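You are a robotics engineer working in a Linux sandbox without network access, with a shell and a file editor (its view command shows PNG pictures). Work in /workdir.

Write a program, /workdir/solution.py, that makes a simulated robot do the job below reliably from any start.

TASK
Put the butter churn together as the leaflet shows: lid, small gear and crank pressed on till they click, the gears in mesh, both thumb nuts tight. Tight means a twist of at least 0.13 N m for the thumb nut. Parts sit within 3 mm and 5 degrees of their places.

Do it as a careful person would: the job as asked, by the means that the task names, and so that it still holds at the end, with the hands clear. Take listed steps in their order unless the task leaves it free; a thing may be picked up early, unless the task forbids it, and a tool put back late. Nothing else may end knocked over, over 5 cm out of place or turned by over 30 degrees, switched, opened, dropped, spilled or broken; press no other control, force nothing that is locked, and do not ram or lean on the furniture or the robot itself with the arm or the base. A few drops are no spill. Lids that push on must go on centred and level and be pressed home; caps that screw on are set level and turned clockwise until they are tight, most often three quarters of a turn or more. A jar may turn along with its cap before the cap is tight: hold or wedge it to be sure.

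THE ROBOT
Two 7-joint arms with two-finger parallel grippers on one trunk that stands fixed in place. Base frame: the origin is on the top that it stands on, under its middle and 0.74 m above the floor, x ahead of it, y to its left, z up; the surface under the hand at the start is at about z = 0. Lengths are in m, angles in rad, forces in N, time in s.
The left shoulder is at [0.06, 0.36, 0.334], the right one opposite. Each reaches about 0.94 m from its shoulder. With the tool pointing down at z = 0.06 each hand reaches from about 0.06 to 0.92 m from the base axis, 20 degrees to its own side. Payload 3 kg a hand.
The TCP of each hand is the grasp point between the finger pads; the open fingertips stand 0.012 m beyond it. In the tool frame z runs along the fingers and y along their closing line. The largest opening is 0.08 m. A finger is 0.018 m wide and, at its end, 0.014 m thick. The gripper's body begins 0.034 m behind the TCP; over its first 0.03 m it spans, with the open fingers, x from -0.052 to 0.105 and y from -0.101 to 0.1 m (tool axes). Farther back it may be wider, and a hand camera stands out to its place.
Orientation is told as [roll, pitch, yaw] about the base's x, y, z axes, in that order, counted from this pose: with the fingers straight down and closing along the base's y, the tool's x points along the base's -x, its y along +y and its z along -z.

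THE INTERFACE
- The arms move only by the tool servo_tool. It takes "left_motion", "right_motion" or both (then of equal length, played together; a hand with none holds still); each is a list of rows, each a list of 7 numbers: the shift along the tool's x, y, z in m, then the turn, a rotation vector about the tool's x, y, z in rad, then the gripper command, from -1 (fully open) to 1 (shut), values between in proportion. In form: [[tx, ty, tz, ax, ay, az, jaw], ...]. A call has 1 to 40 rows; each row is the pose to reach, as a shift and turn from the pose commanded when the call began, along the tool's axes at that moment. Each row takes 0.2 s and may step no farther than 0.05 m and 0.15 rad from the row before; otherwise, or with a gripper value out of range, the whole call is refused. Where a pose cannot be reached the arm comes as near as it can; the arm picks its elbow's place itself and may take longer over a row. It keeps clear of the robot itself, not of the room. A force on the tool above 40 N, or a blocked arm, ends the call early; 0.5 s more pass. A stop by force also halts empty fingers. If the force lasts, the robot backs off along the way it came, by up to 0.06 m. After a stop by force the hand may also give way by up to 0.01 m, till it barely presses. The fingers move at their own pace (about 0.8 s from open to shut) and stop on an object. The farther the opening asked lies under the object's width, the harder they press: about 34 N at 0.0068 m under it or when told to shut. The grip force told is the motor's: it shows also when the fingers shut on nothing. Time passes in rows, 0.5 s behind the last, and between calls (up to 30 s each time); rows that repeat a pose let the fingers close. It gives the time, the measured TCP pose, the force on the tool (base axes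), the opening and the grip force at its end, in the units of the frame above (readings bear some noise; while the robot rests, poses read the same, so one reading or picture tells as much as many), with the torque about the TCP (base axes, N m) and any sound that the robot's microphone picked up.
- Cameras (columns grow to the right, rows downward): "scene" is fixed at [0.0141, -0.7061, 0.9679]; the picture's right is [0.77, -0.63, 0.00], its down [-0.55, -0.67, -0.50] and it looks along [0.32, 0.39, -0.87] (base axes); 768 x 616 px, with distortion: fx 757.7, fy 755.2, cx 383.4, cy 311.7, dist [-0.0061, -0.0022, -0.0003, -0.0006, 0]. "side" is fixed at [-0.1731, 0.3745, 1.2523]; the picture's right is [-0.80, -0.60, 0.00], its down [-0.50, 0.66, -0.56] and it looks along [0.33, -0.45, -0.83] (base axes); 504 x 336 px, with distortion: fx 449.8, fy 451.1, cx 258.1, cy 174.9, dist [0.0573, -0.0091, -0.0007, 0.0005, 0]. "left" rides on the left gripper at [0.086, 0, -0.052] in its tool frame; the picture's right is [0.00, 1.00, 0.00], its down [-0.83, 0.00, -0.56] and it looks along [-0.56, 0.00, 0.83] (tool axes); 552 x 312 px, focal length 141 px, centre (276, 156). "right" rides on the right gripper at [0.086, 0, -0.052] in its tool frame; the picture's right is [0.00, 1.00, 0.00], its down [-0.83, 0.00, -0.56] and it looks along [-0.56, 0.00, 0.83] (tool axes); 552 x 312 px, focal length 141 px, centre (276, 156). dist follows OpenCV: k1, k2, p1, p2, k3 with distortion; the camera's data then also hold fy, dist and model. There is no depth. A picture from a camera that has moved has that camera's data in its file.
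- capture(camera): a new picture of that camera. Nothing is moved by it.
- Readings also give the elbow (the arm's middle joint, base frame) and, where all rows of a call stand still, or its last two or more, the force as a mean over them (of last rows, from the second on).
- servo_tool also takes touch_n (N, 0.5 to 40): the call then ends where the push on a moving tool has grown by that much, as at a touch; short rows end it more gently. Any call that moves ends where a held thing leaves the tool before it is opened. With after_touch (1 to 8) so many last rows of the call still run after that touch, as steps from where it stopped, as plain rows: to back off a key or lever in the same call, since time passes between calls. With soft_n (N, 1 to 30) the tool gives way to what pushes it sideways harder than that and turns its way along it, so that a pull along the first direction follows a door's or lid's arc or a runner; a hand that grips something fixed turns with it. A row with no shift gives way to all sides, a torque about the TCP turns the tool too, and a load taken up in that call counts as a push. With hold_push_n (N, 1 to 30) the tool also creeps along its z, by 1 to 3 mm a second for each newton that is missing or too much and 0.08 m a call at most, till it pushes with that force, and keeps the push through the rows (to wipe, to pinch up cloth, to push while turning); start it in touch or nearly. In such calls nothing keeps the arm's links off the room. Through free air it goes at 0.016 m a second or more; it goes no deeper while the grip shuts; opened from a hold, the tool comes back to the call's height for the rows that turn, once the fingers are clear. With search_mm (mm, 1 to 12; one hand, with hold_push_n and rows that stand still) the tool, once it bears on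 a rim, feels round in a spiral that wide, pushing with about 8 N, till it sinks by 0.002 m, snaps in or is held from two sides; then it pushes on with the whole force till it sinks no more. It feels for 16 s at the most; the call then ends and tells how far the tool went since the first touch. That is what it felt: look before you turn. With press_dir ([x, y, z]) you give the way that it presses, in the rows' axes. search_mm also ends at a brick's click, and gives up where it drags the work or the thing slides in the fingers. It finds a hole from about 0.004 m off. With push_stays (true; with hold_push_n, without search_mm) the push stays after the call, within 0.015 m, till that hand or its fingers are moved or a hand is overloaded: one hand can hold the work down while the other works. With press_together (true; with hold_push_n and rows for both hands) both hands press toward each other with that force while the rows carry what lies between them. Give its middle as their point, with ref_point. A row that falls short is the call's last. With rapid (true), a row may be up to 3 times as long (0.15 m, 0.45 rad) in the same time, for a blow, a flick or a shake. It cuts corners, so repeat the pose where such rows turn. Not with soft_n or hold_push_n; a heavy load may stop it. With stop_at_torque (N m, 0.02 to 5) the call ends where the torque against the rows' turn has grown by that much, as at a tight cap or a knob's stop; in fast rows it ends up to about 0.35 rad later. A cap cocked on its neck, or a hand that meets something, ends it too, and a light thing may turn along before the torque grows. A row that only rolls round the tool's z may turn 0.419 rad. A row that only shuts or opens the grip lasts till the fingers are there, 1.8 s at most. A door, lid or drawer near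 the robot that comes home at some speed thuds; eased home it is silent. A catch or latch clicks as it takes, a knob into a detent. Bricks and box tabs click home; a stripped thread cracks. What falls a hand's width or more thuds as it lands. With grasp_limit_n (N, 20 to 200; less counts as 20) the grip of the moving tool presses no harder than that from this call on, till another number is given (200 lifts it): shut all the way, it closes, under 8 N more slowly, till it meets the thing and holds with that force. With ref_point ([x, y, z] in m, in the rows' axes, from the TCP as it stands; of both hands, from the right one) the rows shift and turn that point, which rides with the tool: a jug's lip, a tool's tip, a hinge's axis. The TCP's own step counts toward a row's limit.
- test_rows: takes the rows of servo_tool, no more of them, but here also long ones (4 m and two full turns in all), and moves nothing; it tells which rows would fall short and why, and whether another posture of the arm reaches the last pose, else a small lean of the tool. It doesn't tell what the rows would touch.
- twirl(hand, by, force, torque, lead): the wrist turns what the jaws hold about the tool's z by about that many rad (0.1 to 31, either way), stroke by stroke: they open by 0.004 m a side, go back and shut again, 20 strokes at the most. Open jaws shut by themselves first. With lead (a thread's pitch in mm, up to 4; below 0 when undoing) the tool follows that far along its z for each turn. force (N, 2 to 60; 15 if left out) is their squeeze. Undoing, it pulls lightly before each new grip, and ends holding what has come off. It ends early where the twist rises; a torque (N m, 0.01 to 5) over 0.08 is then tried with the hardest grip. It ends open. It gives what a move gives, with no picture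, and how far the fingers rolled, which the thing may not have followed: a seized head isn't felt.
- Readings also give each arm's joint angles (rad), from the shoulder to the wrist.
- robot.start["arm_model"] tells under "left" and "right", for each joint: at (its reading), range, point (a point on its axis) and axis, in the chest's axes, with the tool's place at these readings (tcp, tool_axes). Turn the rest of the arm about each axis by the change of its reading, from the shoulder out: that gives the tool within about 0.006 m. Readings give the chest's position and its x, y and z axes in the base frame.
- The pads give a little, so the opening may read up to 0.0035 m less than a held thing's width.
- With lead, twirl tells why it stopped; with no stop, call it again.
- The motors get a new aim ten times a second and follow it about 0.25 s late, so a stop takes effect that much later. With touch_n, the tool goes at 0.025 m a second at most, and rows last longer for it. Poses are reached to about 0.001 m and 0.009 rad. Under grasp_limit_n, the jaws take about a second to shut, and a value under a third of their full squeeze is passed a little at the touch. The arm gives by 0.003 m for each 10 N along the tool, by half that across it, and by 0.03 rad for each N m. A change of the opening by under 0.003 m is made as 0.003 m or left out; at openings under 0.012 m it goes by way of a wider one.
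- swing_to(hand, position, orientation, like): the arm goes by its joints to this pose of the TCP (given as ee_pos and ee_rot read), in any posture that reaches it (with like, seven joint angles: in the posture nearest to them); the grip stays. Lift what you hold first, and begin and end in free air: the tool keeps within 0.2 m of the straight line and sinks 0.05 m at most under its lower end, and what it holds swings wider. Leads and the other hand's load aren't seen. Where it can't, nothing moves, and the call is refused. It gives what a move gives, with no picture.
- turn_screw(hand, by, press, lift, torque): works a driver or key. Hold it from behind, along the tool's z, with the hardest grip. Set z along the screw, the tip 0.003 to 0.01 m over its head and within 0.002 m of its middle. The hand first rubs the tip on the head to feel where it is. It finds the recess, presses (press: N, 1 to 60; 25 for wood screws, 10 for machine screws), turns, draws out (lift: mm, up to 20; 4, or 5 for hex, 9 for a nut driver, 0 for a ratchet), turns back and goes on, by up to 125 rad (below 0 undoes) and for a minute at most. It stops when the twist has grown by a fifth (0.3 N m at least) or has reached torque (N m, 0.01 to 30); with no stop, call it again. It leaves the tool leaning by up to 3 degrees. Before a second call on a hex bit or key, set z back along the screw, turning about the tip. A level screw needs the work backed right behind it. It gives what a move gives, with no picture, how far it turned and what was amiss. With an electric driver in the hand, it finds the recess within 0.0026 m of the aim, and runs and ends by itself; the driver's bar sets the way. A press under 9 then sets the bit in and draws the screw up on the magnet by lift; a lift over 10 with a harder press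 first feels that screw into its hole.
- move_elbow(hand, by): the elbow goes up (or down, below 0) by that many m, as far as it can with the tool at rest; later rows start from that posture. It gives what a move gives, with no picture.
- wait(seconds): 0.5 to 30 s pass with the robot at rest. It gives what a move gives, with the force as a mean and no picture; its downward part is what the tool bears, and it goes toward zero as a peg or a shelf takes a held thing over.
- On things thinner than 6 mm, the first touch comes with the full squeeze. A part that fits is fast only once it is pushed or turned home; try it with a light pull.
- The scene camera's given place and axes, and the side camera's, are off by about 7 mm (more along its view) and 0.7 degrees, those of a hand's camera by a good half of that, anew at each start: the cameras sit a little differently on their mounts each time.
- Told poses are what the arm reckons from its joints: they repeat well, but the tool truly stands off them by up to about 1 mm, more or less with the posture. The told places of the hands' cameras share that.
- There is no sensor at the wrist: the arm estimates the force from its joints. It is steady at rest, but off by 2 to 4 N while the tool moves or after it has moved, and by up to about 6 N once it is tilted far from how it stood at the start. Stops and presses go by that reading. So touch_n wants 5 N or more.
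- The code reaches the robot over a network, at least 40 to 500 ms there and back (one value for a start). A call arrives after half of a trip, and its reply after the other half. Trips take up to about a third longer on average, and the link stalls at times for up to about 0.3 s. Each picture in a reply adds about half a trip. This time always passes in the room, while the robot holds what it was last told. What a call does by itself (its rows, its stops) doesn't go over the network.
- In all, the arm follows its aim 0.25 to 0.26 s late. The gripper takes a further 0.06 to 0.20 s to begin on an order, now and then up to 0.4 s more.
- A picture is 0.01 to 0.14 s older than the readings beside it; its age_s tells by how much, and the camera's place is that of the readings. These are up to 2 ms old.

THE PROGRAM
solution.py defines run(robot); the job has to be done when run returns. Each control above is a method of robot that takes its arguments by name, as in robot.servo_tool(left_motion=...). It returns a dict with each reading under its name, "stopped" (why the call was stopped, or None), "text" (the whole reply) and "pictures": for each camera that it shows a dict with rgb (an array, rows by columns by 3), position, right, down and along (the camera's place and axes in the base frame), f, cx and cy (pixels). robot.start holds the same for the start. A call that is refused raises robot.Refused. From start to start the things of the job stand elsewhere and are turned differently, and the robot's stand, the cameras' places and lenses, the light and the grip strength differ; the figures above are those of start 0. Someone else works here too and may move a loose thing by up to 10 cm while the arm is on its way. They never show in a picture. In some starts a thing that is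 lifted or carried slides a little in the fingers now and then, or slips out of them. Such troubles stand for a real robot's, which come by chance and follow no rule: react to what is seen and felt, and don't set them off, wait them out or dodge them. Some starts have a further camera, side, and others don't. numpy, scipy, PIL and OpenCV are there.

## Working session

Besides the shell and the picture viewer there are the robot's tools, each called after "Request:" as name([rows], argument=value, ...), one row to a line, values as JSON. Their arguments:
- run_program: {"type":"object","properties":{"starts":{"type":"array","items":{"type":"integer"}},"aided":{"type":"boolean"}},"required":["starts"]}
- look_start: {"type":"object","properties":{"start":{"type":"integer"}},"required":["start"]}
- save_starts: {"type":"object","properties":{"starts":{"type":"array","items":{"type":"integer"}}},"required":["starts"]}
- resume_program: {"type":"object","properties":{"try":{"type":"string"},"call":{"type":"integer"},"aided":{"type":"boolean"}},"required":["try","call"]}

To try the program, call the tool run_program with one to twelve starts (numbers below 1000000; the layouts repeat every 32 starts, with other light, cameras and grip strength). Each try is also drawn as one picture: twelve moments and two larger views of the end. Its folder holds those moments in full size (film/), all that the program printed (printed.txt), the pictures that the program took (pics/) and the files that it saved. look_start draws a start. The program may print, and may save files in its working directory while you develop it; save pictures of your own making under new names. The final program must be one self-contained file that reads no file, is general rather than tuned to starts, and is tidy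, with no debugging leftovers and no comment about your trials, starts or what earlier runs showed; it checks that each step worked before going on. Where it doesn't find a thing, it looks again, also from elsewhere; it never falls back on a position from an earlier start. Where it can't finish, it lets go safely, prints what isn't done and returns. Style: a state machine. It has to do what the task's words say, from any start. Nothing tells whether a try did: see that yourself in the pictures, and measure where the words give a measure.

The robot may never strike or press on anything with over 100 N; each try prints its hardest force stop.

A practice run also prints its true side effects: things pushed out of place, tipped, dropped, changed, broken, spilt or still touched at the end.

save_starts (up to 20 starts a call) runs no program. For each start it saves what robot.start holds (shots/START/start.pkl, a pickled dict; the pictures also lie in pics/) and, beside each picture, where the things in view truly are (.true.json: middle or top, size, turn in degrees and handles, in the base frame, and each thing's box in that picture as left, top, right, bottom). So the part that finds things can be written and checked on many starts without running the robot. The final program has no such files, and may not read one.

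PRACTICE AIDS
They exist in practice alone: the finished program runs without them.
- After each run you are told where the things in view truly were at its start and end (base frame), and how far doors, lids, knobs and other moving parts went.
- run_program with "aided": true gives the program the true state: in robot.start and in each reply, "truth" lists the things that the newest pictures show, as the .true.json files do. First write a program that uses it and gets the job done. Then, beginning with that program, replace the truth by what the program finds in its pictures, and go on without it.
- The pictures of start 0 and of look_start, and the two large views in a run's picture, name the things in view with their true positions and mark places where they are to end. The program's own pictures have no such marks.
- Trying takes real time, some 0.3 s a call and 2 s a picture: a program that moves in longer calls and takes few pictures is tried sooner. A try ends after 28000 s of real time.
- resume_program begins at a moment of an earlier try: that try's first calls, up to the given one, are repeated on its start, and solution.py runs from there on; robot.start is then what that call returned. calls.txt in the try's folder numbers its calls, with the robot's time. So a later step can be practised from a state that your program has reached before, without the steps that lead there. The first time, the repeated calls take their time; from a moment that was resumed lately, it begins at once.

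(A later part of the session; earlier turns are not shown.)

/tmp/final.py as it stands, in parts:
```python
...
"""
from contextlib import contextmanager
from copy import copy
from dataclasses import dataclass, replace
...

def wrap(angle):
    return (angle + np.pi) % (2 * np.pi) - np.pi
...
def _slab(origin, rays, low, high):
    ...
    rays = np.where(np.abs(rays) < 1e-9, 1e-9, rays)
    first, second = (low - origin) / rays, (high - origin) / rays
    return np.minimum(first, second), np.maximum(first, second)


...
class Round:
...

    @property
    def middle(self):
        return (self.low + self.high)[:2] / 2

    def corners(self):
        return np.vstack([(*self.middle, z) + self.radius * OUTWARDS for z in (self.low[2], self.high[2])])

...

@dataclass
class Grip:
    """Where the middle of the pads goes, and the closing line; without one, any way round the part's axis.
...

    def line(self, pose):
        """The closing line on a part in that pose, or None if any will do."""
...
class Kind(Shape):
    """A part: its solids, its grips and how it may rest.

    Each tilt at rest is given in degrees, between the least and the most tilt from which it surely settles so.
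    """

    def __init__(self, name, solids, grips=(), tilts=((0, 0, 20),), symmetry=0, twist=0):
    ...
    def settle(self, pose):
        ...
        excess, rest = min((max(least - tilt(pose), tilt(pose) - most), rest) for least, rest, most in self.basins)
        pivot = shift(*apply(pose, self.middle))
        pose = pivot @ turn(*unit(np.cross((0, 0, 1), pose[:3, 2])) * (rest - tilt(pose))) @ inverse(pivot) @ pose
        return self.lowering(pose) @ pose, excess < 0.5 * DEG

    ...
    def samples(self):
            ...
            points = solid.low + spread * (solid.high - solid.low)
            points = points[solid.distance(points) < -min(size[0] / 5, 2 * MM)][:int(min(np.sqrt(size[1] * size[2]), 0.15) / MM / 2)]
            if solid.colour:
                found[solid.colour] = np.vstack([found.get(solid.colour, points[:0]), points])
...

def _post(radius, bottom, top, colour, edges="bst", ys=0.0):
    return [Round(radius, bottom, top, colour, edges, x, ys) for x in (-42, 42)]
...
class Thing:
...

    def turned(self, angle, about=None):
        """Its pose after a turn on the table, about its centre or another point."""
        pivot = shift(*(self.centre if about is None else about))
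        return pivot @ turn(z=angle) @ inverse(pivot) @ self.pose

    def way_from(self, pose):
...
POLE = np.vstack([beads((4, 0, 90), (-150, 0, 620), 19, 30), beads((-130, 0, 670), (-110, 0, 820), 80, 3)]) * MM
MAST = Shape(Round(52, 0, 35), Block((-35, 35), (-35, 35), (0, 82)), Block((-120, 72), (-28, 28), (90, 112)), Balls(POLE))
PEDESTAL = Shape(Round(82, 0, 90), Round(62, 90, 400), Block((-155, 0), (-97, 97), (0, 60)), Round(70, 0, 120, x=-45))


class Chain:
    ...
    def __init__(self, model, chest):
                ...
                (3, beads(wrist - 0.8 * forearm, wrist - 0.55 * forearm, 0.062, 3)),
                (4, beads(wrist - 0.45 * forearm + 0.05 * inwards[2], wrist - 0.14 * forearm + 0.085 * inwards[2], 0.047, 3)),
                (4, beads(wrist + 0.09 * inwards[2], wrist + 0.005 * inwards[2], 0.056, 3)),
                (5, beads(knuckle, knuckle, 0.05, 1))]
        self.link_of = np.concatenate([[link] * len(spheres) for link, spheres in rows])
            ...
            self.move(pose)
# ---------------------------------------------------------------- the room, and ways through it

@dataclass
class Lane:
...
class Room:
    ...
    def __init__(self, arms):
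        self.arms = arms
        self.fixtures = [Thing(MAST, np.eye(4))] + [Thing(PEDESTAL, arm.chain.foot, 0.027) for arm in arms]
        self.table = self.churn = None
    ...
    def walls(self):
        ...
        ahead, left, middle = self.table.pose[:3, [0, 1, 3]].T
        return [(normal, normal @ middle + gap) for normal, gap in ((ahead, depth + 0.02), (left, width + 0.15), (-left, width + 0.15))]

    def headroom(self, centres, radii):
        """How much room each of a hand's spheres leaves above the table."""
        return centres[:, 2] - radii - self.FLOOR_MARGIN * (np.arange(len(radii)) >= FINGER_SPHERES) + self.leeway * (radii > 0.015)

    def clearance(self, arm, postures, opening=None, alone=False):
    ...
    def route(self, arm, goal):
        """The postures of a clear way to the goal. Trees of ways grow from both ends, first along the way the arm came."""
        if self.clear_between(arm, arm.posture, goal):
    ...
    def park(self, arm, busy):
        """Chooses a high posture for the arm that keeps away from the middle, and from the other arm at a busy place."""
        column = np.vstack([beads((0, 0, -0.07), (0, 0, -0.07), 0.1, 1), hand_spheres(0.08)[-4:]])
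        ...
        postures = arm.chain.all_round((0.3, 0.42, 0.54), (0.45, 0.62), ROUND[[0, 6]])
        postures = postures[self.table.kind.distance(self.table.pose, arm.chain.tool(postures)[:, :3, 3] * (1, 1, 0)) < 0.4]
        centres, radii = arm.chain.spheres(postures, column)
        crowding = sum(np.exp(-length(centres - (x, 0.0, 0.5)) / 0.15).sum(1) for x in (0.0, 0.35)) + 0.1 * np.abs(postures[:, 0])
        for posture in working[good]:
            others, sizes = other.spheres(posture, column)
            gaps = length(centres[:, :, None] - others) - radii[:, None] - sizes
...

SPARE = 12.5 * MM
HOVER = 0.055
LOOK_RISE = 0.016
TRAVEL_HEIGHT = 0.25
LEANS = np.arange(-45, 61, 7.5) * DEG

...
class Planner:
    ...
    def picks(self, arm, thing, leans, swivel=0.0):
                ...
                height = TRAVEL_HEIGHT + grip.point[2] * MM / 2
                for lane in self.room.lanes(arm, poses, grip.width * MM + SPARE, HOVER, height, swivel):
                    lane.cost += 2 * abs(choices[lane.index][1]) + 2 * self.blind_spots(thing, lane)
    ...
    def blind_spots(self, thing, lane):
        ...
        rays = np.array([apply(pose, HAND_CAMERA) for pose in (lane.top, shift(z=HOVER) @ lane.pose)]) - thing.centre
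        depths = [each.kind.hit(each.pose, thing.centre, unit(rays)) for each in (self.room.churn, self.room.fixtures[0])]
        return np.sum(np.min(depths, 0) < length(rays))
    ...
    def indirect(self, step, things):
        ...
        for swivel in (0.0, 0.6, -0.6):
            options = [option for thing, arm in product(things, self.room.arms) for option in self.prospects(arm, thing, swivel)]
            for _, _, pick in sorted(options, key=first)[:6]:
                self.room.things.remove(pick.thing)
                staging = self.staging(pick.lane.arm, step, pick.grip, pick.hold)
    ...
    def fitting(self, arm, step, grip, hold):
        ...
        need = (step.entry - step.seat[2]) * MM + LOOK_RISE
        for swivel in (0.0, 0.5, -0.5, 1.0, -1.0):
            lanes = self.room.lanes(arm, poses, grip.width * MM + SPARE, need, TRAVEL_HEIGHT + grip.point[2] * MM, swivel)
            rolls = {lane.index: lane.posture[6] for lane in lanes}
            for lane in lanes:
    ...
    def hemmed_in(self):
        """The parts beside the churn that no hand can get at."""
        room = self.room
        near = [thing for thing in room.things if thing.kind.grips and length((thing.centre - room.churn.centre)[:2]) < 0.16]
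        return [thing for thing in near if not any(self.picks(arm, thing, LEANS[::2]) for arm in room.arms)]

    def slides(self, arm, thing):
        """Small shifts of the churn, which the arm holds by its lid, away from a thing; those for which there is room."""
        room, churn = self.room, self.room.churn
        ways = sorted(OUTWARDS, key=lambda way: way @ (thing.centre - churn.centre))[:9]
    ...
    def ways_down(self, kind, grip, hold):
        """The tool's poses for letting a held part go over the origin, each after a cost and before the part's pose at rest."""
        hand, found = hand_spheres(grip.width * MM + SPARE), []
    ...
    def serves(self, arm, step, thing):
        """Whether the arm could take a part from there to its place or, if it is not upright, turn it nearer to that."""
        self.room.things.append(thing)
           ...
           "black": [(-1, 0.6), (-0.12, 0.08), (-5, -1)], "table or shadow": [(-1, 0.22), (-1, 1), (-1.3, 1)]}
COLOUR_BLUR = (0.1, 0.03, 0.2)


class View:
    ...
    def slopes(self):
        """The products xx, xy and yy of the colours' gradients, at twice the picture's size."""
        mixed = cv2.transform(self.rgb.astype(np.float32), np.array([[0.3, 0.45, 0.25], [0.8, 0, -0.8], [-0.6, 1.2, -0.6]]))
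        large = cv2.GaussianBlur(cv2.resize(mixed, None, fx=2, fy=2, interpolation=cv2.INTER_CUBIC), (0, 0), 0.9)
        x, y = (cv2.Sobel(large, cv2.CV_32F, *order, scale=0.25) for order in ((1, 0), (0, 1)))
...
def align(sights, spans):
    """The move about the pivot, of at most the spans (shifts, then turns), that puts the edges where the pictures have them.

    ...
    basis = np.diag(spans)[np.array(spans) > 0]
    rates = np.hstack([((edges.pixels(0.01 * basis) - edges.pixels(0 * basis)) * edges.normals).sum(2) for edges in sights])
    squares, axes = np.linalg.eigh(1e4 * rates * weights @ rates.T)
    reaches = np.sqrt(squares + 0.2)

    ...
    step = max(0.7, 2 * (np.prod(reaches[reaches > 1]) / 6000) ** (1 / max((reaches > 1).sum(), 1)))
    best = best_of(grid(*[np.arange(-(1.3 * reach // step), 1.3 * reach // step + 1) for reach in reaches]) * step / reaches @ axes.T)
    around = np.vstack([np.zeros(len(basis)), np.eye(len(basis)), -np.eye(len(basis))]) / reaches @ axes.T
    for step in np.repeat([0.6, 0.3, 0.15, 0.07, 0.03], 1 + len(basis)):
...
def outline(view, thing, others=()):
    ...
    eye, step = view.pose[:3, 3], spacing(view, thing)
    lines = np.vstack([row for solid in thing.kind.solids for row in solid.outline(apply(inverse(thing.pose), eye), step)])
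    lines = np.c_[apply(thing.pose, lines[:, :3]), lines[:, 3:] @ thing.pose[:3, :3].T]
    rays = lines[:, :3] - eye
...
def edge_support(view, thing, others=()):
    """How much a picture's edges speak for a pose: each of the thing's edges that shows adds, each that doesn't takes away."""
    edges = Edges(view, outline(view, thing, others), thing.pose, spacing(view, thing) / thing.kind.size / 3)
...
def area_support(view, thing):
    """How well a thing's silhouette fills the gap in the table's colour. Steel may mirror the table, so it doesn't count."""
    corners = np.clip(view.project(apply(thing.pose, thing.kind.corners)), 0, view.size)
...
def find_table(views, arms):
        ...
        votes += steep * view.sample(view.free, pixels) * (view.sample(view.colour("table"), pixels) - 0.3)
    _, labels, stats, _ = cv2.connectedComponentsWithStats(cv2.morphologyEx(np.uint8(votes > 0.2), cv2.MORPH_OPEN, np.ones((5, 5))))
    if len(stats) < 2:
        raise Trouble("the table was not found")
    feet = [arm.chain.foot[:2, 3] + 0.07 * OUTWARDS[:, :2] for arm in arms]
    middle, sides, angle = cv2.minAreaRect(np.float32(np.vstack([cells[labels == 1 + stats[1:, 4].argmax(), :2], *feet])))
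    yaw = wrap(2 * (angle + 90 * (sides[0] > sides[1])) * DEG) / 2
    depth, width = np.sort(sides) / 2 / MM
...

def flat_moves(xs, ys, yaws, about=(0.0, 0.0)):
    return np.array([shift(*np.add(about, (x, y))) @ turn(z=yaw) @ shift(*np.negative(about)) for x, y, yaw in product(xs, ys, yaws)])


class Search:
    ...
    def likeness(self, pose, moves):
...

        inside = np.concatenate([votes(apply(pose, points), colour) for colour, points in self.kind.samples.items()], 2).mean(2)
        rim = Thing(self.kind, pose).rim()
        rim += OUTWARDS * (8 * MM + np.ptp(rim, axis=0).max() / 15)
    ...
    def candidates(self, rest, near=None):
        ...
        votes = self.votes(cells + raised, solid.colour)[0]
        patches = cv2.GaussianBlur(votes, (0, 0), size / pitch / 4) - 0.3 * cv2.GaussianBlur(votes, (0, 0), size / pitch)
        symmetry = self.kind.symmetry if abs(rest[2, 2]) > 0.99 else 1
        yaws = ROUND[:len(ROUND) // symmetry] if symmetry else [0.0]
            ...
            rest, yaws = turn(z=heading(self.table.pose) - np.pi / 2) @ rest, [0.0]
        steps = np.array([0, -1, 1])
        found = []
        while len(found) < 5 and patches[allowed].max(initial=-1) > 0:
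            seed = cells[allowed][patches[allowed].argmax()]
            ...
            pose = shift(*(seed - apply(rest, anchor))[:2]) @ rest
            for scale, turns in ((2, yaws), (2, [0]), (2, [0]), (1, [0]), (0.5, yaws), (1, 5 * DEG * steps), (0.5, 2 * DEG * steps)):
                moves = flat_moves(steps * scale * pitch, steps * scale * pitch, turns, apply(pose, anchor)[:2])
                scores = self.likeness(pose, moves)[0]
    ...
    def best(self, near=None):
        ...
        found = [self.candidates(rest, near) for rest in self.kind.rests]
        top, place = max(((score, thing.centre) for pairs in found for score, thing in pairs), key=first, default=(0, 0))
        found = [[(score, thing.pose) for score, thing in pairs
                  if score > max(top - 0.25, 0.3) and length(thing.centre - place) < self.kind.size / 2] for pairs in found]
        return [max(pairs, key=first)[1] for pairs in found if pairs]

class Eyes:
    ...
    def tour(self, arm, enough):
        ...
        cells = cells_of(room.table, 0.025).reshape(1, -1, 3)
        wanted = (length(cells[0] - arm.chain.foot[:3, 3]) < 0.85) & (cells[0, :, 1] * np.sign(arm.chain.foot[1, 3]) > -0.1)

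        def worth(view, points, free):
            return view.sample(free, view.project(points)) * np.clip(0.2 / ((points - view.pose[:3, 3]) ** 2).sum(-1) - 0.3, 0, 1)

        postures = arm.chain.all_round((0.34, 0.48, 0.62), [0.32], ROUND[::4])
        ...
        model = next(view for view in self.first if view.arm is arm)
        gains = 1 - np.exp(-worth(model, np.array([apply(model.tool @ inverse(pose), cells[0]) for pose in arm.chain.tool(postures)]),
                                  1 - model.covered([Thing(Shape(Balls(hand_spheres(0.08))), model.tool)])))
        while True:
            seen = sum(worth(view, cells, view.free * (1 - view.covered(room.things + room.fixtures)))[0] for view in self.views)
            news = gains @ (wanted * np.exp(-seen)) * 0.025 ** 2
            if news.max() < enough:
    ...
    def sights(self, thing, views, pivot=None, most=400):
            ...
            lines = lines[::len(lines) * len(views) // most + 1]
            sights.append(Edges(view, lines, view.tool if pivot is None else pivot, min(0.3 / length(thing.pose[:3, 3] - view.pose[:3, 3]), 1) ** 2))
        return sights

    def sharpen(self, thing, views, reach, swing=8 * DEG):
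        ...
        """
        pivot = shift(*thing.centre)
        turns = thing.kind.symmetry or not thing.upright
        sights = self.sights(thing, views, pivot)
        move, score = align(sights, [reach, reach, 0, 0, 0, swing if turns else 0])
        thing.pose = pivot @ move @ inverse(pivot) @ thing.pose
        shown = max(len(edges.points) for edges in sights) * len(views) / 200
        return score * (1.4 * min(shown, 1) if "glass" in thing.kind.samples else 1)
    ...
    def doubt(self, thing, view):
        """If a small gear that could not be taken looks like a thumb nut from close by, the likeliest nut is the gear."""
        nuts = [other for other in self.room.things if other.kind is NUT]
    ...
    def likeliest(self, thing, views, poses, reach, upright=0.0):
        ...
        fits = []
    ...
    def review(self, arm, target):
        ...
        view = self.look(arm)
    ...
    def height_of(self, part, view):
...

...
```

```bash
cd /workdir; export OMP_NUM_THREADS=1; cat > /tmp/e3.py <<'E'
exec(open('/workdir/dev/ed.py').read())
sub('a_head','from contextlib import contextmanager\n','from contextlib import contextmanager, suppress\n',
'''def wrap(angle):''','''def about(point, move):
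    """A move that is given about a point, as a move in the base frame."""
    return shift(*point) @ move @ shift(*np.negative(point))


def wrap(angle):''')
sub('b_shapes','''            points = points[solid.distance(points) < -min(size[0] / 5, 2 * MM)][:int(min(np.sqrt(size[1] * size[2]), 0.15) / MM / 2)]
''','''            count = int(min(np.sqrt(size[1] * size[2]), 0.15) / MM / 2)
            points = points[solid.distance(points) < -min(size[0] / 5, 2 * MM)][:count]
''','''        pivot = shift(*apply(pose, self.middle))
        pose = pivot @ turn(*unit(np.cross((0, 0, 1), pose[:3, 2])) * (rest - tilt(pose))) @ inverse(pivot) @ pose
''','''        tipping = turn(*unit(np.cross((0, 0, 1), pose[:3, 2])) * (rest - tilt(pose)))
        pose = about(apply(pose, self.middle), tipping) @ pose
''','''    def turned(self, angle, about=None):
        """Its pose after a turn on the table, about its centre or another point."""
        pivot = shift(*(self.centre if about is None else about))
        return pivot @ turn(z=angle) @ inverse(pivot) @ self.pose
''','''    def turned(self, angle, pivot=None):
        """Its pose after a turn on the table, about its centre or another point."""
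        return about(self.centre if pivot is None else pivot, turn(z=angle)) @ self.pose
''','''    first, second = (low - origin) / rays, (high - origin) / rays
    return np.minimum(first, second), np.maximum(first, second)
''','''    to_low, to_high = (low - origin) / rays, (high - origin) / rays
    return np.minimum(to_low, to_high), np.maximum(to_low, to_high)
''')
between('b_shapes','def _post(','@dataclass\nclass Step','''def _at_posts(radius, bottom, top, colour=None, edges="t"):
    return [Round(radius, bottom, top, colour, edges, x) for x in (-42, 42)]


AXIS = (0, 0, 1)
LEAFLET_HEIGHT = 0.265
LEAFLET = Kind(
    "leaflet", [Block((-210, 210), (-3, 3), (0, 328), "pale"), Block((-210, 210), (0, 70), (60, 290))],
    tilts=[(-36, -36, -36)], symmetry=1)
JAR = Kind("jar", [Round(58, 0, 125, "glass"), Round(54, 8, 125, "glass", "t")])
PADDLE = Kind(
    "paddle",
    [Block((-51.5, 51.5), (-3, 3), (0, 62), "wood"), Block((-3, 3), (-51.5, 51.5), (0, 62), "wood"),
     Round(4, 62, 147.5, "steel", "st")],
    [Grip((0, 0, 133), 8)],
    [(0, 0, 23), (80, 90, 95), (105, 112, 120)], symmetry=4, twist=45)
LID = Kind(
    "lid",
    [Round(60.8, 8, 12.5, "pale", "t"), Round(54, 0, 8, edges=""), Round(11.2, 12.5, 20, "brass", "b"),
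     Round(11.9, 20, 24.9, "brass", "st"), Round(4.4, 20, 25, edges="t"), Round(7.9, 13, 24.6, "brass", y=36),
     Round(3, 25, 43, "steel", "st", y=36), *_at_posts(2.9, 13, 67.5, "steel", "st")],
    [Grip((0, 0, 21.7), 23)], symmetry=1)
SMALL_GEAR = Kind(
    "small gear",
    [Round(13, 0, 8, "brass", "b"), Round(7.7, 8, 16.2, "brass", "st"), Round(4, 0, 16.1, edges="bt")],
    [Grip((0, 0, 16), 15, fallen=False), Grip((0, 0, 4), 25.5, fits=False), Grip((0, 0, 8), 16, AXIS, fits=False)],
    [(0, 0, 50), (78, 90, 94), (116, 124, 140), (160, 180, 180)])
LARGE_GEAR = Kind(
    "large gear",
    [Round(24.5, 0, 8, "red"), Round(9, 8, 20, "red", "s"), Round(9, 20, 45.6, "steel"),
     Round(7.1, 45.6, 47.4, edges="t"), Round(4.9, 47.4, 56.3, "steel", "st")],
    [Grip((0, 0, 39), 17.5)],
    [(0, 0, 45), (95, 112.5, 125)])
SLEEVE = Kind(
    "sleeve",
    [Round(7.7, 0, 31.9, "black"), Round(3.7, 0, 31.9, edges="bt")],
    [Grip((0, 0, 29), 15), Grip((0, 0, 16), 31.5, AXIS, fits=False)],
    [(0, 0, 15), (60, 90, 120)])
BRIDGE = Kind(
    "bridge",
    [Block((-54, 54), (-11, 11), (0, 9), "green"), Block((-16, 16), (11, 52), (0, 9), "green"),
     Round(12.3, 0, 9, edges="t", y=36), Round(9.4, 0, 9, edges="t", y=36),
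     *_at_posts(6.1, 0, 9.1), *_at_posts(3.1, 0, 9.1)],
    [Grip((0, 20.5, 8.7), 62.5, (0, 1, 0)), Grip((0, 26, 8.7), 31.5, (1, 0, 0))], symmetry=1)
NUT = Kind(
    "thumb nut",
    [Round(12.1, 3.7, 13, "brass"), Round(7, 0, 3.7, "brass", "bs"), Round(3, 0, 13, edges="bt")],
    [Grip((0, 0, 10.2), 24), Grip((0, 0, 6.5), 12.5, AXIS, fits=False)],
    [(0, 0, 50), (75, 90, 111), (135, 180, 180)])
CRANK = Kind(
    "crank",
    [Round(11.2, 20, 34, "wood", "s", 57.5), Round(6.5, 4, 39, "wood", "", 57.5), Round(9.9, 0, 15.7, "steel"),
     Block((0, 64), (-7, 7), (0, 4), "steel")],
    [Grip((0, 0, 10.7), 20, (0, 1, 0)), Grip((57.5, 0, 28), 21, (1, 0, 0), fits=False)],
    [(66, 81, 96), (-66, -81, -96), (0, 0, 30)], symmetry=1)


''')
sub('b_shapes','''    """A part: its solids, its grips and how it may rest.

    Each tilt at rest is given in degrees, between the least and the most tilt from which it surely settles so.
''','''    """A part: its solids, its grips and how it may rest.

    Each tilt at rest is given in degrees, between the least and the most tilt from which it surely settles so.
    The symmetry is how often it looks the same in a full turn about its axis; zero stands for a round part.
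''')
sub('c_kin','''MAST = Shape(Round(52, 0, 35), Block((-35, 35), (-35, 35), (0, 82)), Block((-120, 72), (-28, 28), (90, 112)), Balls(POLE))
''','''MAST = Shape(Round(52, 0, 35), Block((-35, 35), (-35, 35), (0, 82)), Block((-120, 72), (-28, 28), (90, 112)),
             Balls(POLE))
''','''                (4, beads(wrist - 0.45 * forearm + 0.05 * inwards[2], wrist - 0.14 * forearm + 0.085 * inwards[2], 0.047, 3)),
''','''                (4, beads(wrist - 0.45 * forearm + 0.05 * inwards[2],
                          wrist - 0.14 * forearm + 0.085 * inwards[2], 0.047, 3)),
''')
sub('e_room','''        return [(normal, normal @ middle + gap) for normal, gap in ((ahead, depth + 0.02), (left, width + 0.15), (-left, width + 0.15))]
''','''        gaps = (ahead, depth + 0.02), (left, width + 0.15), (-left, width + 0.15)
        return [(normal, normal @ middle + gap) for normal, gap in gaps]
''','''        return centres[:, 2] - radii - self.FLOOR_MARGIN * (np.arange(len(radii)) >= FINGER_SPHERES) + self.leeway * (radii > 0.015)
''','''        margins = self.FLOOR_MARGIN * (np.arange(len(radii)) >= FINGER_SPHERES) - self.leeway * (radii > 0.015)
        return centres[:, 2] - radii - margins
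''','''"""The postures of a clear way to the goal. Trees of ways grow from both ends, first along the way the arm came."""''',
'''"""The postures of a clear way to the goal. Trees grow from both ends, first along the way the arm came."""''',
'''"""Chooses a high posture for the arm that keeps away from the middle, and from the other arm at a busy place."""''',
'''"""Chooses a high posture that keeps the arm away from the middle, and from the other at a busy place."""''',
'''        postures = postures[self.table.kind.distance(self.table.pose, arm.chain.tool(postures)[:, :3, 3] * (1, 1, 0)) < 0.4]
''','''        below = arm.chain.tool(postures)[:, :3, 3] * (1, 1, 0)
        postures = postures[self.table.kind.distance(self.table.pose, below) < 0.4]
''','''        crowding = sum(np.exp(-length(centres - (x, 0.0, 0.5)) / 0.15).sum(1) for x in (0.0, 0.35)) + 0.1 * np.abs(postures[:, 0])
''','''        crowding = sum(np.exp(-length(centres - (x, 0.0, 0.5)) / 0.15).sum(1) for x in (0.0, 0.35))
        crowding += 0.1 * np.abs(postures[:, 0])
''','''        self.fixtures = [Thing(MAST, np.eye(4))] + [''','''        self.mast = Thing(MAST, np.eye(4))
        self.fixtures = [self.mast] + [''','# ---------------------------------------------------------------- the room','\n\n# ---------------------------------------------------------------- the room')
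sub('f_plan','(self.room.churn, self.room.fixtures[0])','(self.room.churn, self.room.mast)',
'''            options = [option for thing, arm in product(things, self.room.arms) for option in self.prospects(arm, thing, swivel)]
''','''            options = [option for thing, arm in product(things, self.room.arms)
                       for option in self.prospects(arm, thing, swivel)]
''','''        for swivel in (0.0, 0.5, -0.5, 1.0, -1.0):
            lanes = self.room.lanes(arm, poses, grip.width * MM + SPARE, need, TRAVEL_HEIGHT + grip.point[2] * MM, swivel)
''','''        for swivel in (0.0, 0.5, -0.5, 1.0, -1.0):
            lanes = self.room.lanes(arm, poses, grip.width * MM + SPARE, need, TRAVEL_HEIGHT + grip.point[2] * MM, swivel)
''','''        near = [thing for thing in room.things if thing.kind.grips and length((thing.centre - room.churn.centre)[:2]) < 0.16]
''','''        near = [thing for thing in room.things
                if thing.kind.grips and length((thing.centre - room.churn.centre)[:2]) < 0.16]
''','''"""Small shifts of the churn, which the arm holds by its lid, away from a thing; those for which there is room."""''',
'''"""The small shifts away from a thing for which there is room, while the arm holds the churn by its lid."""''',
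'''"""The tool's poses for letting a held part go over the origin, each after a cost and before the part's pose at rest."""''',
'''"""Ways to let a held part go over the origin, each as a cost, the tool's pose and the part's pose at rest."""''',
'''"""Whether the arm could take a part from there to its place or, if it is not upright, turn it nearer to that."""''',
'''"""Whether the arm could take a part from there to its place or, if it lies, turn it nearer to upright."""''')
sub('b_shapes','''    def line(self, pose):''','''    @property
    def opening(self):
        """How wide the fingers open for it."""
        return self.width * MM + SPARE

    def line(self, pose):''','''@dataclass
class Grip:''','''SPARE = 12.5 * MM


@dataclass
class Grip:''')
sub('f_plan','SPARE = 12.5 * MM\n','')
for f in ('f_plan','i_job'):
    p=f'/workdir/src/{f}.py'; s=open(p).read().replace('grip.width * MM + SPARE','grip.opening'); open(p,'w').write(s)
sub('g_see','''        mixed = cv2.transform(self.rgb.astype(np.float32), np.array([[0.3, 0.45, 0.25], [0.8, 0, -0.8], [-0.6, 1.2, -0.6]]))
''','''        mixed = cv2.transform(self.rgb.astype(np.float32), COLOUR_AXES)
''','''COLOUR_BLUR = (0.1, 0.03, 0.2)
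''','''COLOUR_BLUR = (0.1, 0.03, 0.2)
COLOUR_AXES = np.array([[0.3, 0.45, 0.25], [0.8, 0, -0.8], [-0.6, 1.2, -0.6]])
''','''"""The move about the pivot, of at most the spans (shifts, then turns), that puts the edges where the pictures have them.''',
'''"""The move about the pivot, within the spans (shifts, then turns), that puts the edges where the pictures do.''',
'''    rates = np.hstack([((edges.pixels(0.01 * basis) - edges.pixels(0 * basis)) * edges.normals).sum(2) for edges in sights])
''','''    rates = np.hstack([((edges.pixels(0.01 * basis) - edges.pixels(0 * basis)) * edges.normals).sum(2)
                       for edges in sights])
''','''    best = best_of(grid(*[np.arange(-(1.3 * reach // step), 1.3 * reach // step + 1) for reach in reaches]) * step / reaches @ axes.T)
''','''    nodes = grid(*[np.arange(-count, count + 1) for count in 1.3 * reaches // step])
    best = best_of(nodes * step / reaches @ axes.T)
''','''    lines = np.vstack([row for solid in thing.kind.solids for row in solid.outline(apply(inverse(thing.pose), eye), step)])
''','''    local_eye = apply(inverse(thing.pose), eye)
    lines = np.vstack([row for solid in thing.kind.solids for row in solid.outline(local_eye, step)])
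''','''"""How much a picture's edges speak for a pose: each of the thing's edges that shows adds, each that doesn't takes away."""''',
'''"""How much a picture speaks for a pose: each of the thing's edges adds if it shows, and takes away if not."""''',
'''"""How well a thing's silhouette fills the gap in the table's colour. Steel may mirror the table, so it doesn't count."""''',
'''"""How well a thing's silhouette fills a gap in the table's colour. Steel, which mirrors it, doesn't count."""''')
sub('h_find','''    _, labels, stats, _ = cv2.connectedComponentsWithStats(cv2.morphologyEx(np.uint8(votes > 0.2), cv2.MORPH_OPEN, np.ones((5, 5))))
''','''    patches = cv2.morphologyEx(np.uint8(votes > 0.2), cv2.MORPH_OPEN, np.ones((5, 5)))
    _, labels, stats, _ = cv2.connectedComponentsWithStats(patches)
''','''    middle, sides, angle = cv2.minAreaRect(np.float32(np.vstack([cells[labels == 1 + stats[1:, 4].argmax(), :2], *feet])))
''','''    largest = cells[labels == 1 + stats[1:, cv2.CC_STAT_AREA].argmax(), :2]
    middle, sides, angle = cv2.minAreaRect(np.float32(np.vstack([largest, *feet])))
''','''def flat_moves(xs, ys, yaws, about=(0.0, 0.0)):
    return np.array([shift(*np.add(about, (x, y))) @ turn(z=yaw) @ shift(*np.negative(about)) for x, y, yaw in product(xs, ys, yaws)])
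''','''def flat_moves(steps, yaws=(0.0,), pivot=(0.0, 0.0)):
    """Moves on the table: each of the steps along x with each along y, and each turn about the pivot."""
    return np.array([about(pivot, shift(x, y) @ turn(z=yaw)) for x, y, yaw in product(steps, steps, yaws)])
''','''        inside = np.concatenate([votes(apply(pose, points), colour) for colour, points in self.kind.samples.items()], 2).mean(2)
''','''        inside = [votes(apply(pose, points), colour) for colour, points in self.kind.samples.items()]
        inside = np.concatenate(inside, 2).mean(2)
''','''        patches = cv2.GaussianBlur(votes, (0, 0), size / pitch / 4) - 0.3 * cv2.GaussianBlur(votes, (0, 0), size / pitch)
''','''        narrow, wide = (cv2.GaussianBlur(votes, (0, 0), share * size / pitch) for share in (0.25, 1))
        patches = narrow - 0.3 * wide
''','''        steps = np.array([0, -1, 1])
''','''        steps = np.array([0, -1, 1])
        rounds = (2, yaws), (2, [0]), (2, [0]), (1, [0]), (0.5, yaws), (1, 5 * DEG * steps), (0.5, 2 * DEG * steps)
''','''in ((2, yaws), (2, [0]), (2, [0]), (1, [0]), (0.5, yaws), (1, 5 * DEG * steps), (0.5, 2 * DEG * steps)):''','in rounds:',
'flat_moves(steps * scale * pitch, steps * scale * pitch, turns,','flat_moves(steps * scale * pitch, turns,',
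'''        top, place = max(((score, thing.centre) for pairs in found for score, thing in pairs), key=first, default=(0, 0))
        found = [[(score, thing.pose) for score, thing in pairs
                  if score > max(top - 0.25, 0.3) and length(thing.centre - place) < self.kind.size / 2] for pairs in found]
''','''        top, likeliest = max((pair for pairs in found for pair in pairs), key=first, default=(0, None))
        found = [[(score, thing.pose) for score, thing in pairs
                  if score > max(top - 0.25, 0.3) and length(thing.centre - likeliest.centre) < self.kind.size / 2]
                 for pairs in found]
''','''        wanted = (length(cells[0] - arm.chain.foot[:3, 3]) < 0.85) & (cells[0, :, 1] * np.sign(arm.chain.foot[1, 3]) > -0.1)
''','''        foot = arm.chain.foot[:3, 3]
        wanted = (length(cells[0] - foot) < 0.85) & (cells[0, :, 1] * np.sign(foot[1]) > -0.1)
''','''            return view.sample(free, view.project(points)) * np.clip(0.2 / ((points - view.pose[:3, 3]) ** 2).sum(-1) - 0.3, 0, 1)
''','''            nearness = np.clip(0.2 / length(points - view.pose[:3, 3]) ** 2 - 0.3, 0, 1)
            return view.sample(free, view.project(points)) * nearness
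''','''        gains = 1 - np.exp(-worth(model, np.array([apply(model.tool @ inverse(pose), cells[0]) for pose in arm.chain.tool(postures)]),
                                  1 - model.covered([Thing(Shape(Balls(hand_spheres(0.08))), model.tool)])))
''','''        hand = Thing(Shape(Balls(hand_spheres(0.08))), model.tool)
        prospects = np.array([apply(model.tool @ inverse(pose), cells[0]) for pose in arm.chain.tool(postures)])
        gains = 1 - np.exp(-worth(model, prospects, 1 - model.covered([hand])))
''','''            seen = sum(worth(view, cells, view.free * (1 - view.covered(room.things + room.fixtures)))[0] for view in self.views)
''','''            seen = sum(worth(view, cells, view.free * (1 - view.covered(room.things)))[0] for view in self.views)
''','''            sights.append(Edges(view, lines, view.tool if pivot is None else pivot, min(0.3 / length(thing.pose[:3, 3] - view.pose[:3, 3]), 1) ** 2))
''','''            weight = min(0.3 / length(thing.pose[:3, 3] - view.pose[:3, 3]), 1) ** 2
            sights.append(Edges(view, lines, view.tool if pivot is None else pivot, weight))
''','''"""If a small gear that could not be taken looks like a thumb nut from close by, the likeliest nut is the gear."""''',
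'''"""If a small gear that could not be taken looks like a nut from close by, the likeliest nut is the gear."""''',
'''"""Fits a thing from each pose and keeps the best fit, with a bonus if upright. Tells its merit and sharpness."""''',
'''"""Fits a thing from each pose and keeps the best, with a bonus if upright. Tells its merit and sharpness."""''',
'''"""Looks whether the target and the things round it are still in their places, and follows those that are not."""''',
'''"""Looks whether the target and the things round it are still in their places, and follows any that moved."""''',
'''flat_moves(*[(0, -4 * MM, 4 * MM)] * 2, [0]))''','''flat_moves((0, -4 * MM, 4 * MM)))''',
'''        move, score = align(self.sights(part, [view], part.pose), [MM, MM, 0.02, 0, 0, 8 * DEG * bool(part.kind.symmetry)])
''','''        spans = [MM, MM, 0.02, 0, 0, 8 * DEG * bool(part.kind.symmetry)]
        move, score = align(self.sights(part, [view], part.pose), spans)
''','''        thing.pose = pivot @ move @ inverse(pivot) @ thing.pose
        shown''','''        thing.pose = about(thing.centre, move) @ thing.pose
        shown''','''        pivot = shift(*thing.centre)
        turns = thing.kind.symmetry or not thing.upright
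        sights = self.sights(thing, views, pivot)
''','''        turns = thing.kind.symmetry or not thing.upright
        sights = self.sights(thing, views, shift(*thing.centre))
''')
between('i_job','    def run(self):','    @property\n    def step','''    def run(self):
        state = State.START
        while state is not State.END and self.troubles < self.MOST_TROUBLES + 4:
            DEBUG("state", state.name, self.done)
            state = self.advance(state)
            self.troubles += 0.03
            if self.troubles >= self.MOST_TROUBLES and state not in (State.FINISH, State.END):
                state = State.RECOVER
        left = [step.kind.name for step in STEPS[self.done:]]
        print("Not done: " + ", ".join(left) if left else "The butter churn is put together.")

    def advance(self, state):
        """Carries out one state, and tells the next."""
        try:
            return getattr(self, state.name.lower())()
        except Blocked:
            DEBUG("blocked")
            self.troubles += 0.2
            return self.IF_BLOCKED.get(state, State.RECOVER)
        except (Trouble, self.robot.Refused) as trouble:
            print(f"{state.name.lower()}: {trouble}")
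            self.troubles += 1
            return State.RECOVER

''')
sub('i_job','''    """The state machine. Each state is the method of its name, which returns the next state."""

    MOST_TROUBLES = 12
    MOST_STATES = 400
''','''    """The state machine. Each state is the method of its name, which returns the next state.

    A part goes through PLAN, PICK, AIM, SEAT and CHECK, by way of STAGE if it must be stood up or passed to the other
    arm, and of PRESS or TIGHTEN if its step says so. Whatever goes wrong leads to RECOVER. Troubles are counted, and
    every state counts a little, so that the machine always comes to an end.
    """

    MOST_TROUBLES = 22
    IF_BLOCKED = {State.PICK: State.PLAN, State.AIM: State.AIM, State.STAGE: State.STAGE}
''','''        room = self.room
        room.table = find_table(self.eyes.first, room.arms)
        for arm in room.arms:
            if arm.pose[2, 3] < 0.33:
                arm.move(shift(z=0.34 - arm.pose[2, 3]) @ arm.pose)
            arm.parked = arm.posture
''','''        """Raises the hands above everything, and finds the table; at a further try, with new pictures as well."""
        room = self.room
        for arm in room.arms:
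            if arm.pose[2, 3] < 0.33:
                arm.move(shift(z=0.34 - arm.pose[2, 3]) @ arm.pose)
            arm.parked = arm.posture
        further = [self.eyes.look(arm) for arm in room.arms if self.troubles]
        room.table = find_table(self.eyes.first + further, room.arms)
''','''        return State.REGRIP if self.berth else State.SURVEY
''','''        return State.REGRIP if self.berth else State.SURVEY if self.room.table else State.START
''','''        for arm in self.room.arms:
            self.room.swing(arm, arm.parked)
''','''        """Takes the hands well away; they are above everything as it is."""
        for arm in self.room.arms:
            with suppress(Blocked):
                self.room.swing(arm, arm.parked)
''','''    def plan(self):
''','''    def plan(self):
        """Chooses the arm and the grasp for the next part."""
''','''    def pick(self):
''','''    def pick(self):
        """Goes to the part, looks at it from above and again from close by, and lifts it."""
''','''    def press(self):
''','''    def press(self):
        """Presses ever harder till the click is heard."""
''')
sub('/workdir/dev/logger.py','Job.MOST_TROUBLES = 8','Job.MOST_TROUBLES = 15')
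E
python /tmp/e3.py; bash dev/final.sh /tmp/final.py; awk 'length>120{print FNR": "$0}' /tmp/final.py; (timeout 560 python -u dev/sim.py 5 2>&1 | tail -5 | cut -c1-600) & timeout 560 python -u dev/sim.py 21 2>&1 | tail -5 | cut -c1-600; wait
```

```text
5: The butter churn is put together.
   calls 599 sim 804 cpu 134
21: pick: the fingers did not close on the small gear
The butter churn is put together.
   calls 745 sim 981 cpu 191
```

```bash
cd /workdir; bash dev/mk.sh
```

```text
(no output)
```

Request:
run_program(starts=[214,215,216,217,222,224], aided=true)

```text
start 214: the program ran to its end; ended at 1706 s after 766 calls; force stops 0; side effects: none; picture: runs/033_start214/film.png
truly, at the start (base frame, m): butter churn jar middle [0.402, -0.141, 0.063], turned 96.0 degrees; maple paddle middle [0.269, -0.322, 0.074], turned -69.0 degrees; large gear middle [0.144, -0.211, 0.029], turned -58.0 degrees; gear bridge middle [0.433, -0.353, 0.005], turned -44.0 degrees; black sleeve middle [0.186, -0.01, 0.016], turned -76.0 degrees; black sleeve middle [0.095, 0.122, 0.016], turned -41.0 degrees; butter churn lid middle [0.625, -0.321, 0.034], turned 141.0 degrees; small gear middle [0.235, 0.085, 0.008], turned -141.0 degrees; thumb nut middle [0.702, -0.419, 0.007], turned 8.0 degrees; thumb nut middle [0.556, -0.422, 0.007], turned 166.0 degrees; butter churn crank middle [0.486, -0.513, 0.012], turned 65.0 degrees; butter churn leaflet middle [0.629, -0.03, 0.133], turned -39.0 degrees
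truly, at the end (base frame, m): butter churn jar middle [0.402, -0.14, 0.063], turned 98.0 degrees; maple paddle middle [0.402, -0.14, 0.082], turned -92.0 degrees; large gear middle [0.172, -0.284, 0.016], turned 67.0 degrees; gear bridge middle [0.433, -0.353, 0.005], turned -44.0 degrees; black sleeve middle [0.186, -0.01, 0.016], turned -76.0 degrees; black sleeve middle [0.095, 0.122, 0.016], turned -41.0 degrees; butter churn lid middle [0.402, -0.14, 0.151], turned 127.0 degrees; small gear middle [0.402, -0.14, 0.151], turned 169.0 degrees; thumb nut middle [0.702, -0.419, 0.007], turned 8.0 degrees; thumb nut middle [0.556, -0.422, 0.007], turned 166.0 degrees; butter churn crank middle [0.486, -0.513, 0.012], turned 65.0 degrees
pick: the paddle is no longer held as it was taken
pick: the large gear is no longer held as it was taken
pick: the large gear is no longer held as it was taken
plan: no arm can take the large gear
plan: no arm can take the large gear
plan: no arm can take the large gear
plan: no arm can take the large gear
plan: no arm can take the large gear
plan: no arm can take the large gear
plan: no arm can take the large gear
plan: no arm can take the large gear
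plan: no arm can take the large gear
plan: no arm can take the large gear
plan: no arm can take the large gear
Not done: large gear, sleeve, sleeve, bridge, thumb nut, thumb nut, crank
[calls 766 sim 1706 real 3059 cpu 360]

start 215: the program ran to its end; ended at 1101 s after 690 calls; force stops 0; side effects: none; picture: runs/033_start215/film.png
truly, at the start (base frame, m): butter churn jar middle [0.391, -0.113, 0.063], turned -67.0 degrees; maple paddle middle [0.443, 0.047, 0.074], turned 161.0 degrees; large gear middle [0.444, 0.193, 0.029], turned -38.0 degrees; gear bridge middle [0.255, -0.184, 0.005], turned -88.0 degrees; black sleeve middle [0.258, -0.039, 0.016], turned 86.0 degrees; black sleeve middle [0.393, 0.272, 0.016], turned 163.0 degrees; butter churn lid middle [0.364, -0.556, 0.034], turned 100.0 degrees; small gear middle [0.295, 0.032, 0.008], turned 28.0 degrees; thumb nut middle [0.531, -0.16, 0.007], turned 5.0 degrees; thumb nut middle [0.19, -0.277, 0.007], turned -103.0 degrees; butter churn crank middle [0.418, -0.312, 0.012], turned -4.0 degrees; butter churn leaflet middle [0.686, -0.102, 0.133], turned -87.0 degrees
truly, at the end (base frame, m): butter churn jar middle [0.437, -0.134, 0.063], turned -118.0 degrees; maple paddle middle [0.437, -0.135, 0.082], turned 85.0 degrees; large gear middle [0.45, -0.168, 0.171], turned -111.0 degrees; gear bridge middle [0.445, -0.153, 0.167], turned -158.0 degrees; black sleeve middle [0.399, -0.149, 0.146], turned -19.0 degrees; black sleeve middle [0.475, -0.118, 0.146], turned 121.0 degrees; butter churn lid middle [0.437, -0.134, 0.151], turned -158.0 degrees; small gear middle [0.437, -0.135, 0.151], turned -55.0 degrees; thumb nut middle [0.398, -0.15, 0.178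], turned 29.0 degrees; thumb nut middle [0.476, -0.118, 0.178], turned -29.0 degrees; butter churn crank middle [0.424, -0.179, 0.209], turned -158.0 degrees
The butter churn is put together.
[calls 690 sim 1101 real 2921 cpu 144]

start 216: the program ran to its end; ended at 885 s after 565 calls; force stops 0; side effects: none; picture: runs/033_start216/film.png
truly, at the start (base frame, m): butter churn jar middle [0.327, -0.141, 0.063], turned -127.0 degrees; maple paddle middle [0.53, 0.187, 0.074], turned 144.0 degrees; large gear middle [0.221, 0.078, 0.029], turned -129.0 degrees; gear bridge middle [0.334, -0.344, 0.005], turned -97.0 degrees; black sleeve middle [0.507, -0.014, 0.016], turned 94.0 degrees; black sleeve middle [0.504, 0.05, 0.016], turned -49.0 degrees; butter churn lid middle [0.47, -0.369, 0.034], turned 157.0 degrees; small gear middle [0.449, -0.095, 0.008], turned 59.0 degrees; thumb nut middle [0.429, -0.538, 0.007], turned -118.0 degrees; thumb nut middle [0.239, -0.275, 0.007], turned 136.0 degrees; butter churn crank middle [0.272, -0.505, 0.012], turned -88.0 degrees; butter churn leaflet middle [0.679, -0.181, 0.133], turned -90.0 degrees
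truly, at the end (base frame, m): butter churn jar middle [0.343, -0.14, 0.063], turned -151.0 degrees; maple paddle middle [0.343, -0.14, 0.082], turned 58.0 degrees; large gear middle [0.378, -0.13, 0.171], turned 157.0 degrees; gear bridge middle [0.363, -0.135, 0.166], turned -74.0 degrees; black sleeve middle [0.355, -0.181, 0.146], turned 28.0 degrees; black sleeve middle [0.331, -0.1, 0.146], turned -101.0 degrees; butter churn lid middle [0.343, -0.14, 0.151], turned -74.0 degrees; small gear middle [0.343, -0.14, 0.151], turned 47.0 degrees; thumb nut middle [0.331, -0.1, 0.178], turned 118.0 degrees; thumb nut middle [0.355, -0.181, 0.178], turned -141.0 degrees; butter churn crank middle [0.354, -0.145, 0.209], turned -149.0 degrees
The butter churn is put together.
[calls 565 sim 885 real 2439 cpu 122]

start 217: the program ran to its end; ended at 1136 s after 631 calls; force stops 0; side effects: none; picture: runs/033_start217/film.png
truly, at the start (base frame, m): butter churn jar middle [0.16, -0.172, 0.063], turned -30.0 degrees; maple paddle middle [0.41, -0.061, 0.074], turned 144.0 degrees; large gear middle [0.271, 0.049, 0.029], turned 115.0 degrees; gear bridge middle [0.316, -0.32, 0.005], turned -108.0 degrees; black sleeve middle [0.51, -0.205, 0.016], turned 62.0 degrees; black sleeve middle [0.534, 0.067, 0.016], turned -179.0 degrees; butter churn lid middle [0.471, -0.447, 0.034], turned -29.0 degrees; small gear middle [0.405, -0.227, 0.008], turned -135.0 degrees; thumb nut middle [0.252, -0.491, 0.007], turned 62.0 degrees; thumb nut middle [0.207, -0.482, 0.007], turned -87.0 degrees; butter churn crank middle [0.598, -0.6, 0.012], turned 7.0 degrees; butter churn leaflet middle [0.683, -0.229, 0.133], turned -90.0 degrees
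truly, at the end (base frame, m): butter churn jar middle [0.221, -0.187, 0.063], turned -101.0 degrees; maple paddle middle [0.221, -0.188, 0.082], turned 16.0 degrees; large gear middle [0.256, -0.196, 0.171], turned 24.0 degrees; gear bridge middle [0.241, -0.192, 0.166], turned -103.0 degrees; black sleeve middle [0.231, -0.146, 0.146], turned 8.0 degrees; black sleeve middle [0.211, -0.228, 0.146], turned 72.0 degrees; butter churn lid middle [0.221, -0.187, 0.151], turned -103.0 degrees; small gear middle [0.221, -0.188, 0.151], turned 141.0 degrees; thumb nut middle [0.212, -0.228, 0.178], turned -5.0 degrees; thumb nut middle [0.231, -0.146, 0.178], turned -52.0 degrees; butter churn crank middle [0.231, -0.212, 0.208], turned -148.0 degrees
The butter churn is put together.
[calls 631 sim 1136 real 2916 cpu 130]

start 222: the program ran to its end; ended at 1201 s after 655 calls; force stops 0; side effects: none; picture: runs/033_start222/film.png
truly, at the start (base frame, m): butter churn jar middle [0.244, -0.273, 0.063], turned -69.0 degrees; maple paddle middle [0.348, -0.152, 0.074], turned 158.0 degrees; large gear middle [0.26, -0.068, 0.029], turned 161.0 degrees; gear bridge middle [0.458, -0.389, 0.005], turned -42.0 degrees; black sleeve middle [0.161, -0.078, 0.016], turned 114.0 degrees; black sleeve middle [0.167, 0.031, 0.016], turned 23.0 degrees; butter churn lid middle [0.542, -0.248, 0.034], turned -72.0 degrees; small gear middle [0.49, -0.111, 0.008], turned -67.0 degrees; thumb nut middle [0.716, -0.35, 0.007], turned 65.0 degrees; thumb nut middle [0.64, -0.366, 0.007], turned 31.0 degrees; butter churn crank middle [0.411, -0.483, 0.012], turned -148.0 degrees; butter churn leaflet middle [0.613, -0.005, 0.133], turned -48.0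 degrees
truly, at the end (base frame, m): butter churn jar middle [0.256, -0.277, 0.063], turned -85.0 degrees; maple paddle middle [0.256, -0.277, 0.082], turned 104.0 degrees; large gear middle [0.291, -0.27, 0.171], turned 164.0 degrees; gear bridge middle [0.275, -0.273, 0.167], turned -78.0 degrees; black sleeve middle [0.264, -0.319, 0.146], turned 89.0 degrees; black sleeve middle [0.246, -0.236, 0.146], turned -35.0 degrees; butter churn lid middle [0.256, -0.277, 0.151], turned -78.0 degrees; small gear middle [0.256, -0.277, 0.151], turned -97.0 degrees; thumb nut middle [0.247, -0.236, 0.178], turned 124.0 degrees; thumb nut middle [0.265, -0.318, 0.178], turned -61.0 degrees; butter churn crank middle [0.276, -0.296, 0.208], turned -121.0 degrees
pick: the fingers did not close on the small gear
The butter churn is put together.
[calls 655 sim 1201 real 2888 cpu 160]

start 224: the program ran to its end; ended at 1321 s after 809 calls; force stops 0; side effects: none; picture: runs/033_start224/film.png
truly, at the start (base frame, m): butter churn jar middle [0.231, -0.254, 0.063], turned 158.0 degrees; maple paddle middle [0.492, -0.096, 0.074], turned 70.0 degrees; large gear middle [0.193, 0.073, 0.029], turned 67.0 degrees; gear bridge middle [0.324, -0.418, 0.005], turned -81.0 degrees; black sleeve middle [0.442, -0.193, 0.016], turned 138.0 degrees; black sleeve middle [0.367, 0.088, 0.016], turned 110.0 degrees; butter churn lid middle [0.479, -0.311, 0.034], turned -101.0 degrees; small gear middle [0.272, 0.155, 0.008], turned 104.0 degrees; thumb nut middle [0.529, -0.48, 0.007], turned 94.0 degrees; thumb nut middle [0.539, -0.596, 0.007], turned 161.0 degrees; butter churn crank middle [0.226, -0.581, 0.012], turned 96.0 degrees; butter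 churn leaflet middle [0.686, -0.265, 0.133], turned -89.0 degrees
truly, at the end (base frame, m): butter churn jar middle [0.225, -0.256, 0.063], turned 151.0 degrees; maple paddle middle [0.225, -0.257, 0.082], turned 60.0 degrees; large gear middle [0.19, -0.263, 0.171], turned 73.0 degrees; gear bridge middle [0.205, -0.26, 0.167], turned -79.0 degrees; black sleeve middle [0.218, -0.215, 0.146], turned 157.0 degrees; black sleeve middle [0.233, -0.297, 0.146], turned 74.0 degrees; butter churn lid middle [0.225, -0.256, 0.151], turned 101.0 degrees; small gear middle [0.225, -0.257, 0.151], turned -8.0 degrees; thumb nut middle [0.234, -0.297, 0.183], turned -173.0 degrees; thumb nut middle [0.217, -0.215, 0.178], turned -8.0 degrees; butter churn crank middle [0.226, -0.581, 0.012], turned 96.0 degrees
pick: the paddle is no longer held as it was taken
pick: the large gear is no longer held as it was taken
pick: the bridge is no longer held as it was taken
pick: the bridge is no longer held as it was taken
tighten: the left arm fell short
recover: the left arm fell short
recover: the left arm fell short
recover: the left arm fell short
recover: the left arm fell short
recover: the left arm fell short
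recover: the left arm fell short
recover: the left arm fell short
recover: the left arm fell short
recover: the left arm fell short
recover: the left arm fell short
recover: the left arm fell short
recover: the left arm fell short
Not done: thumb nut, crank
[calls 808 sim 1321 real 2748 cpu 203]
```

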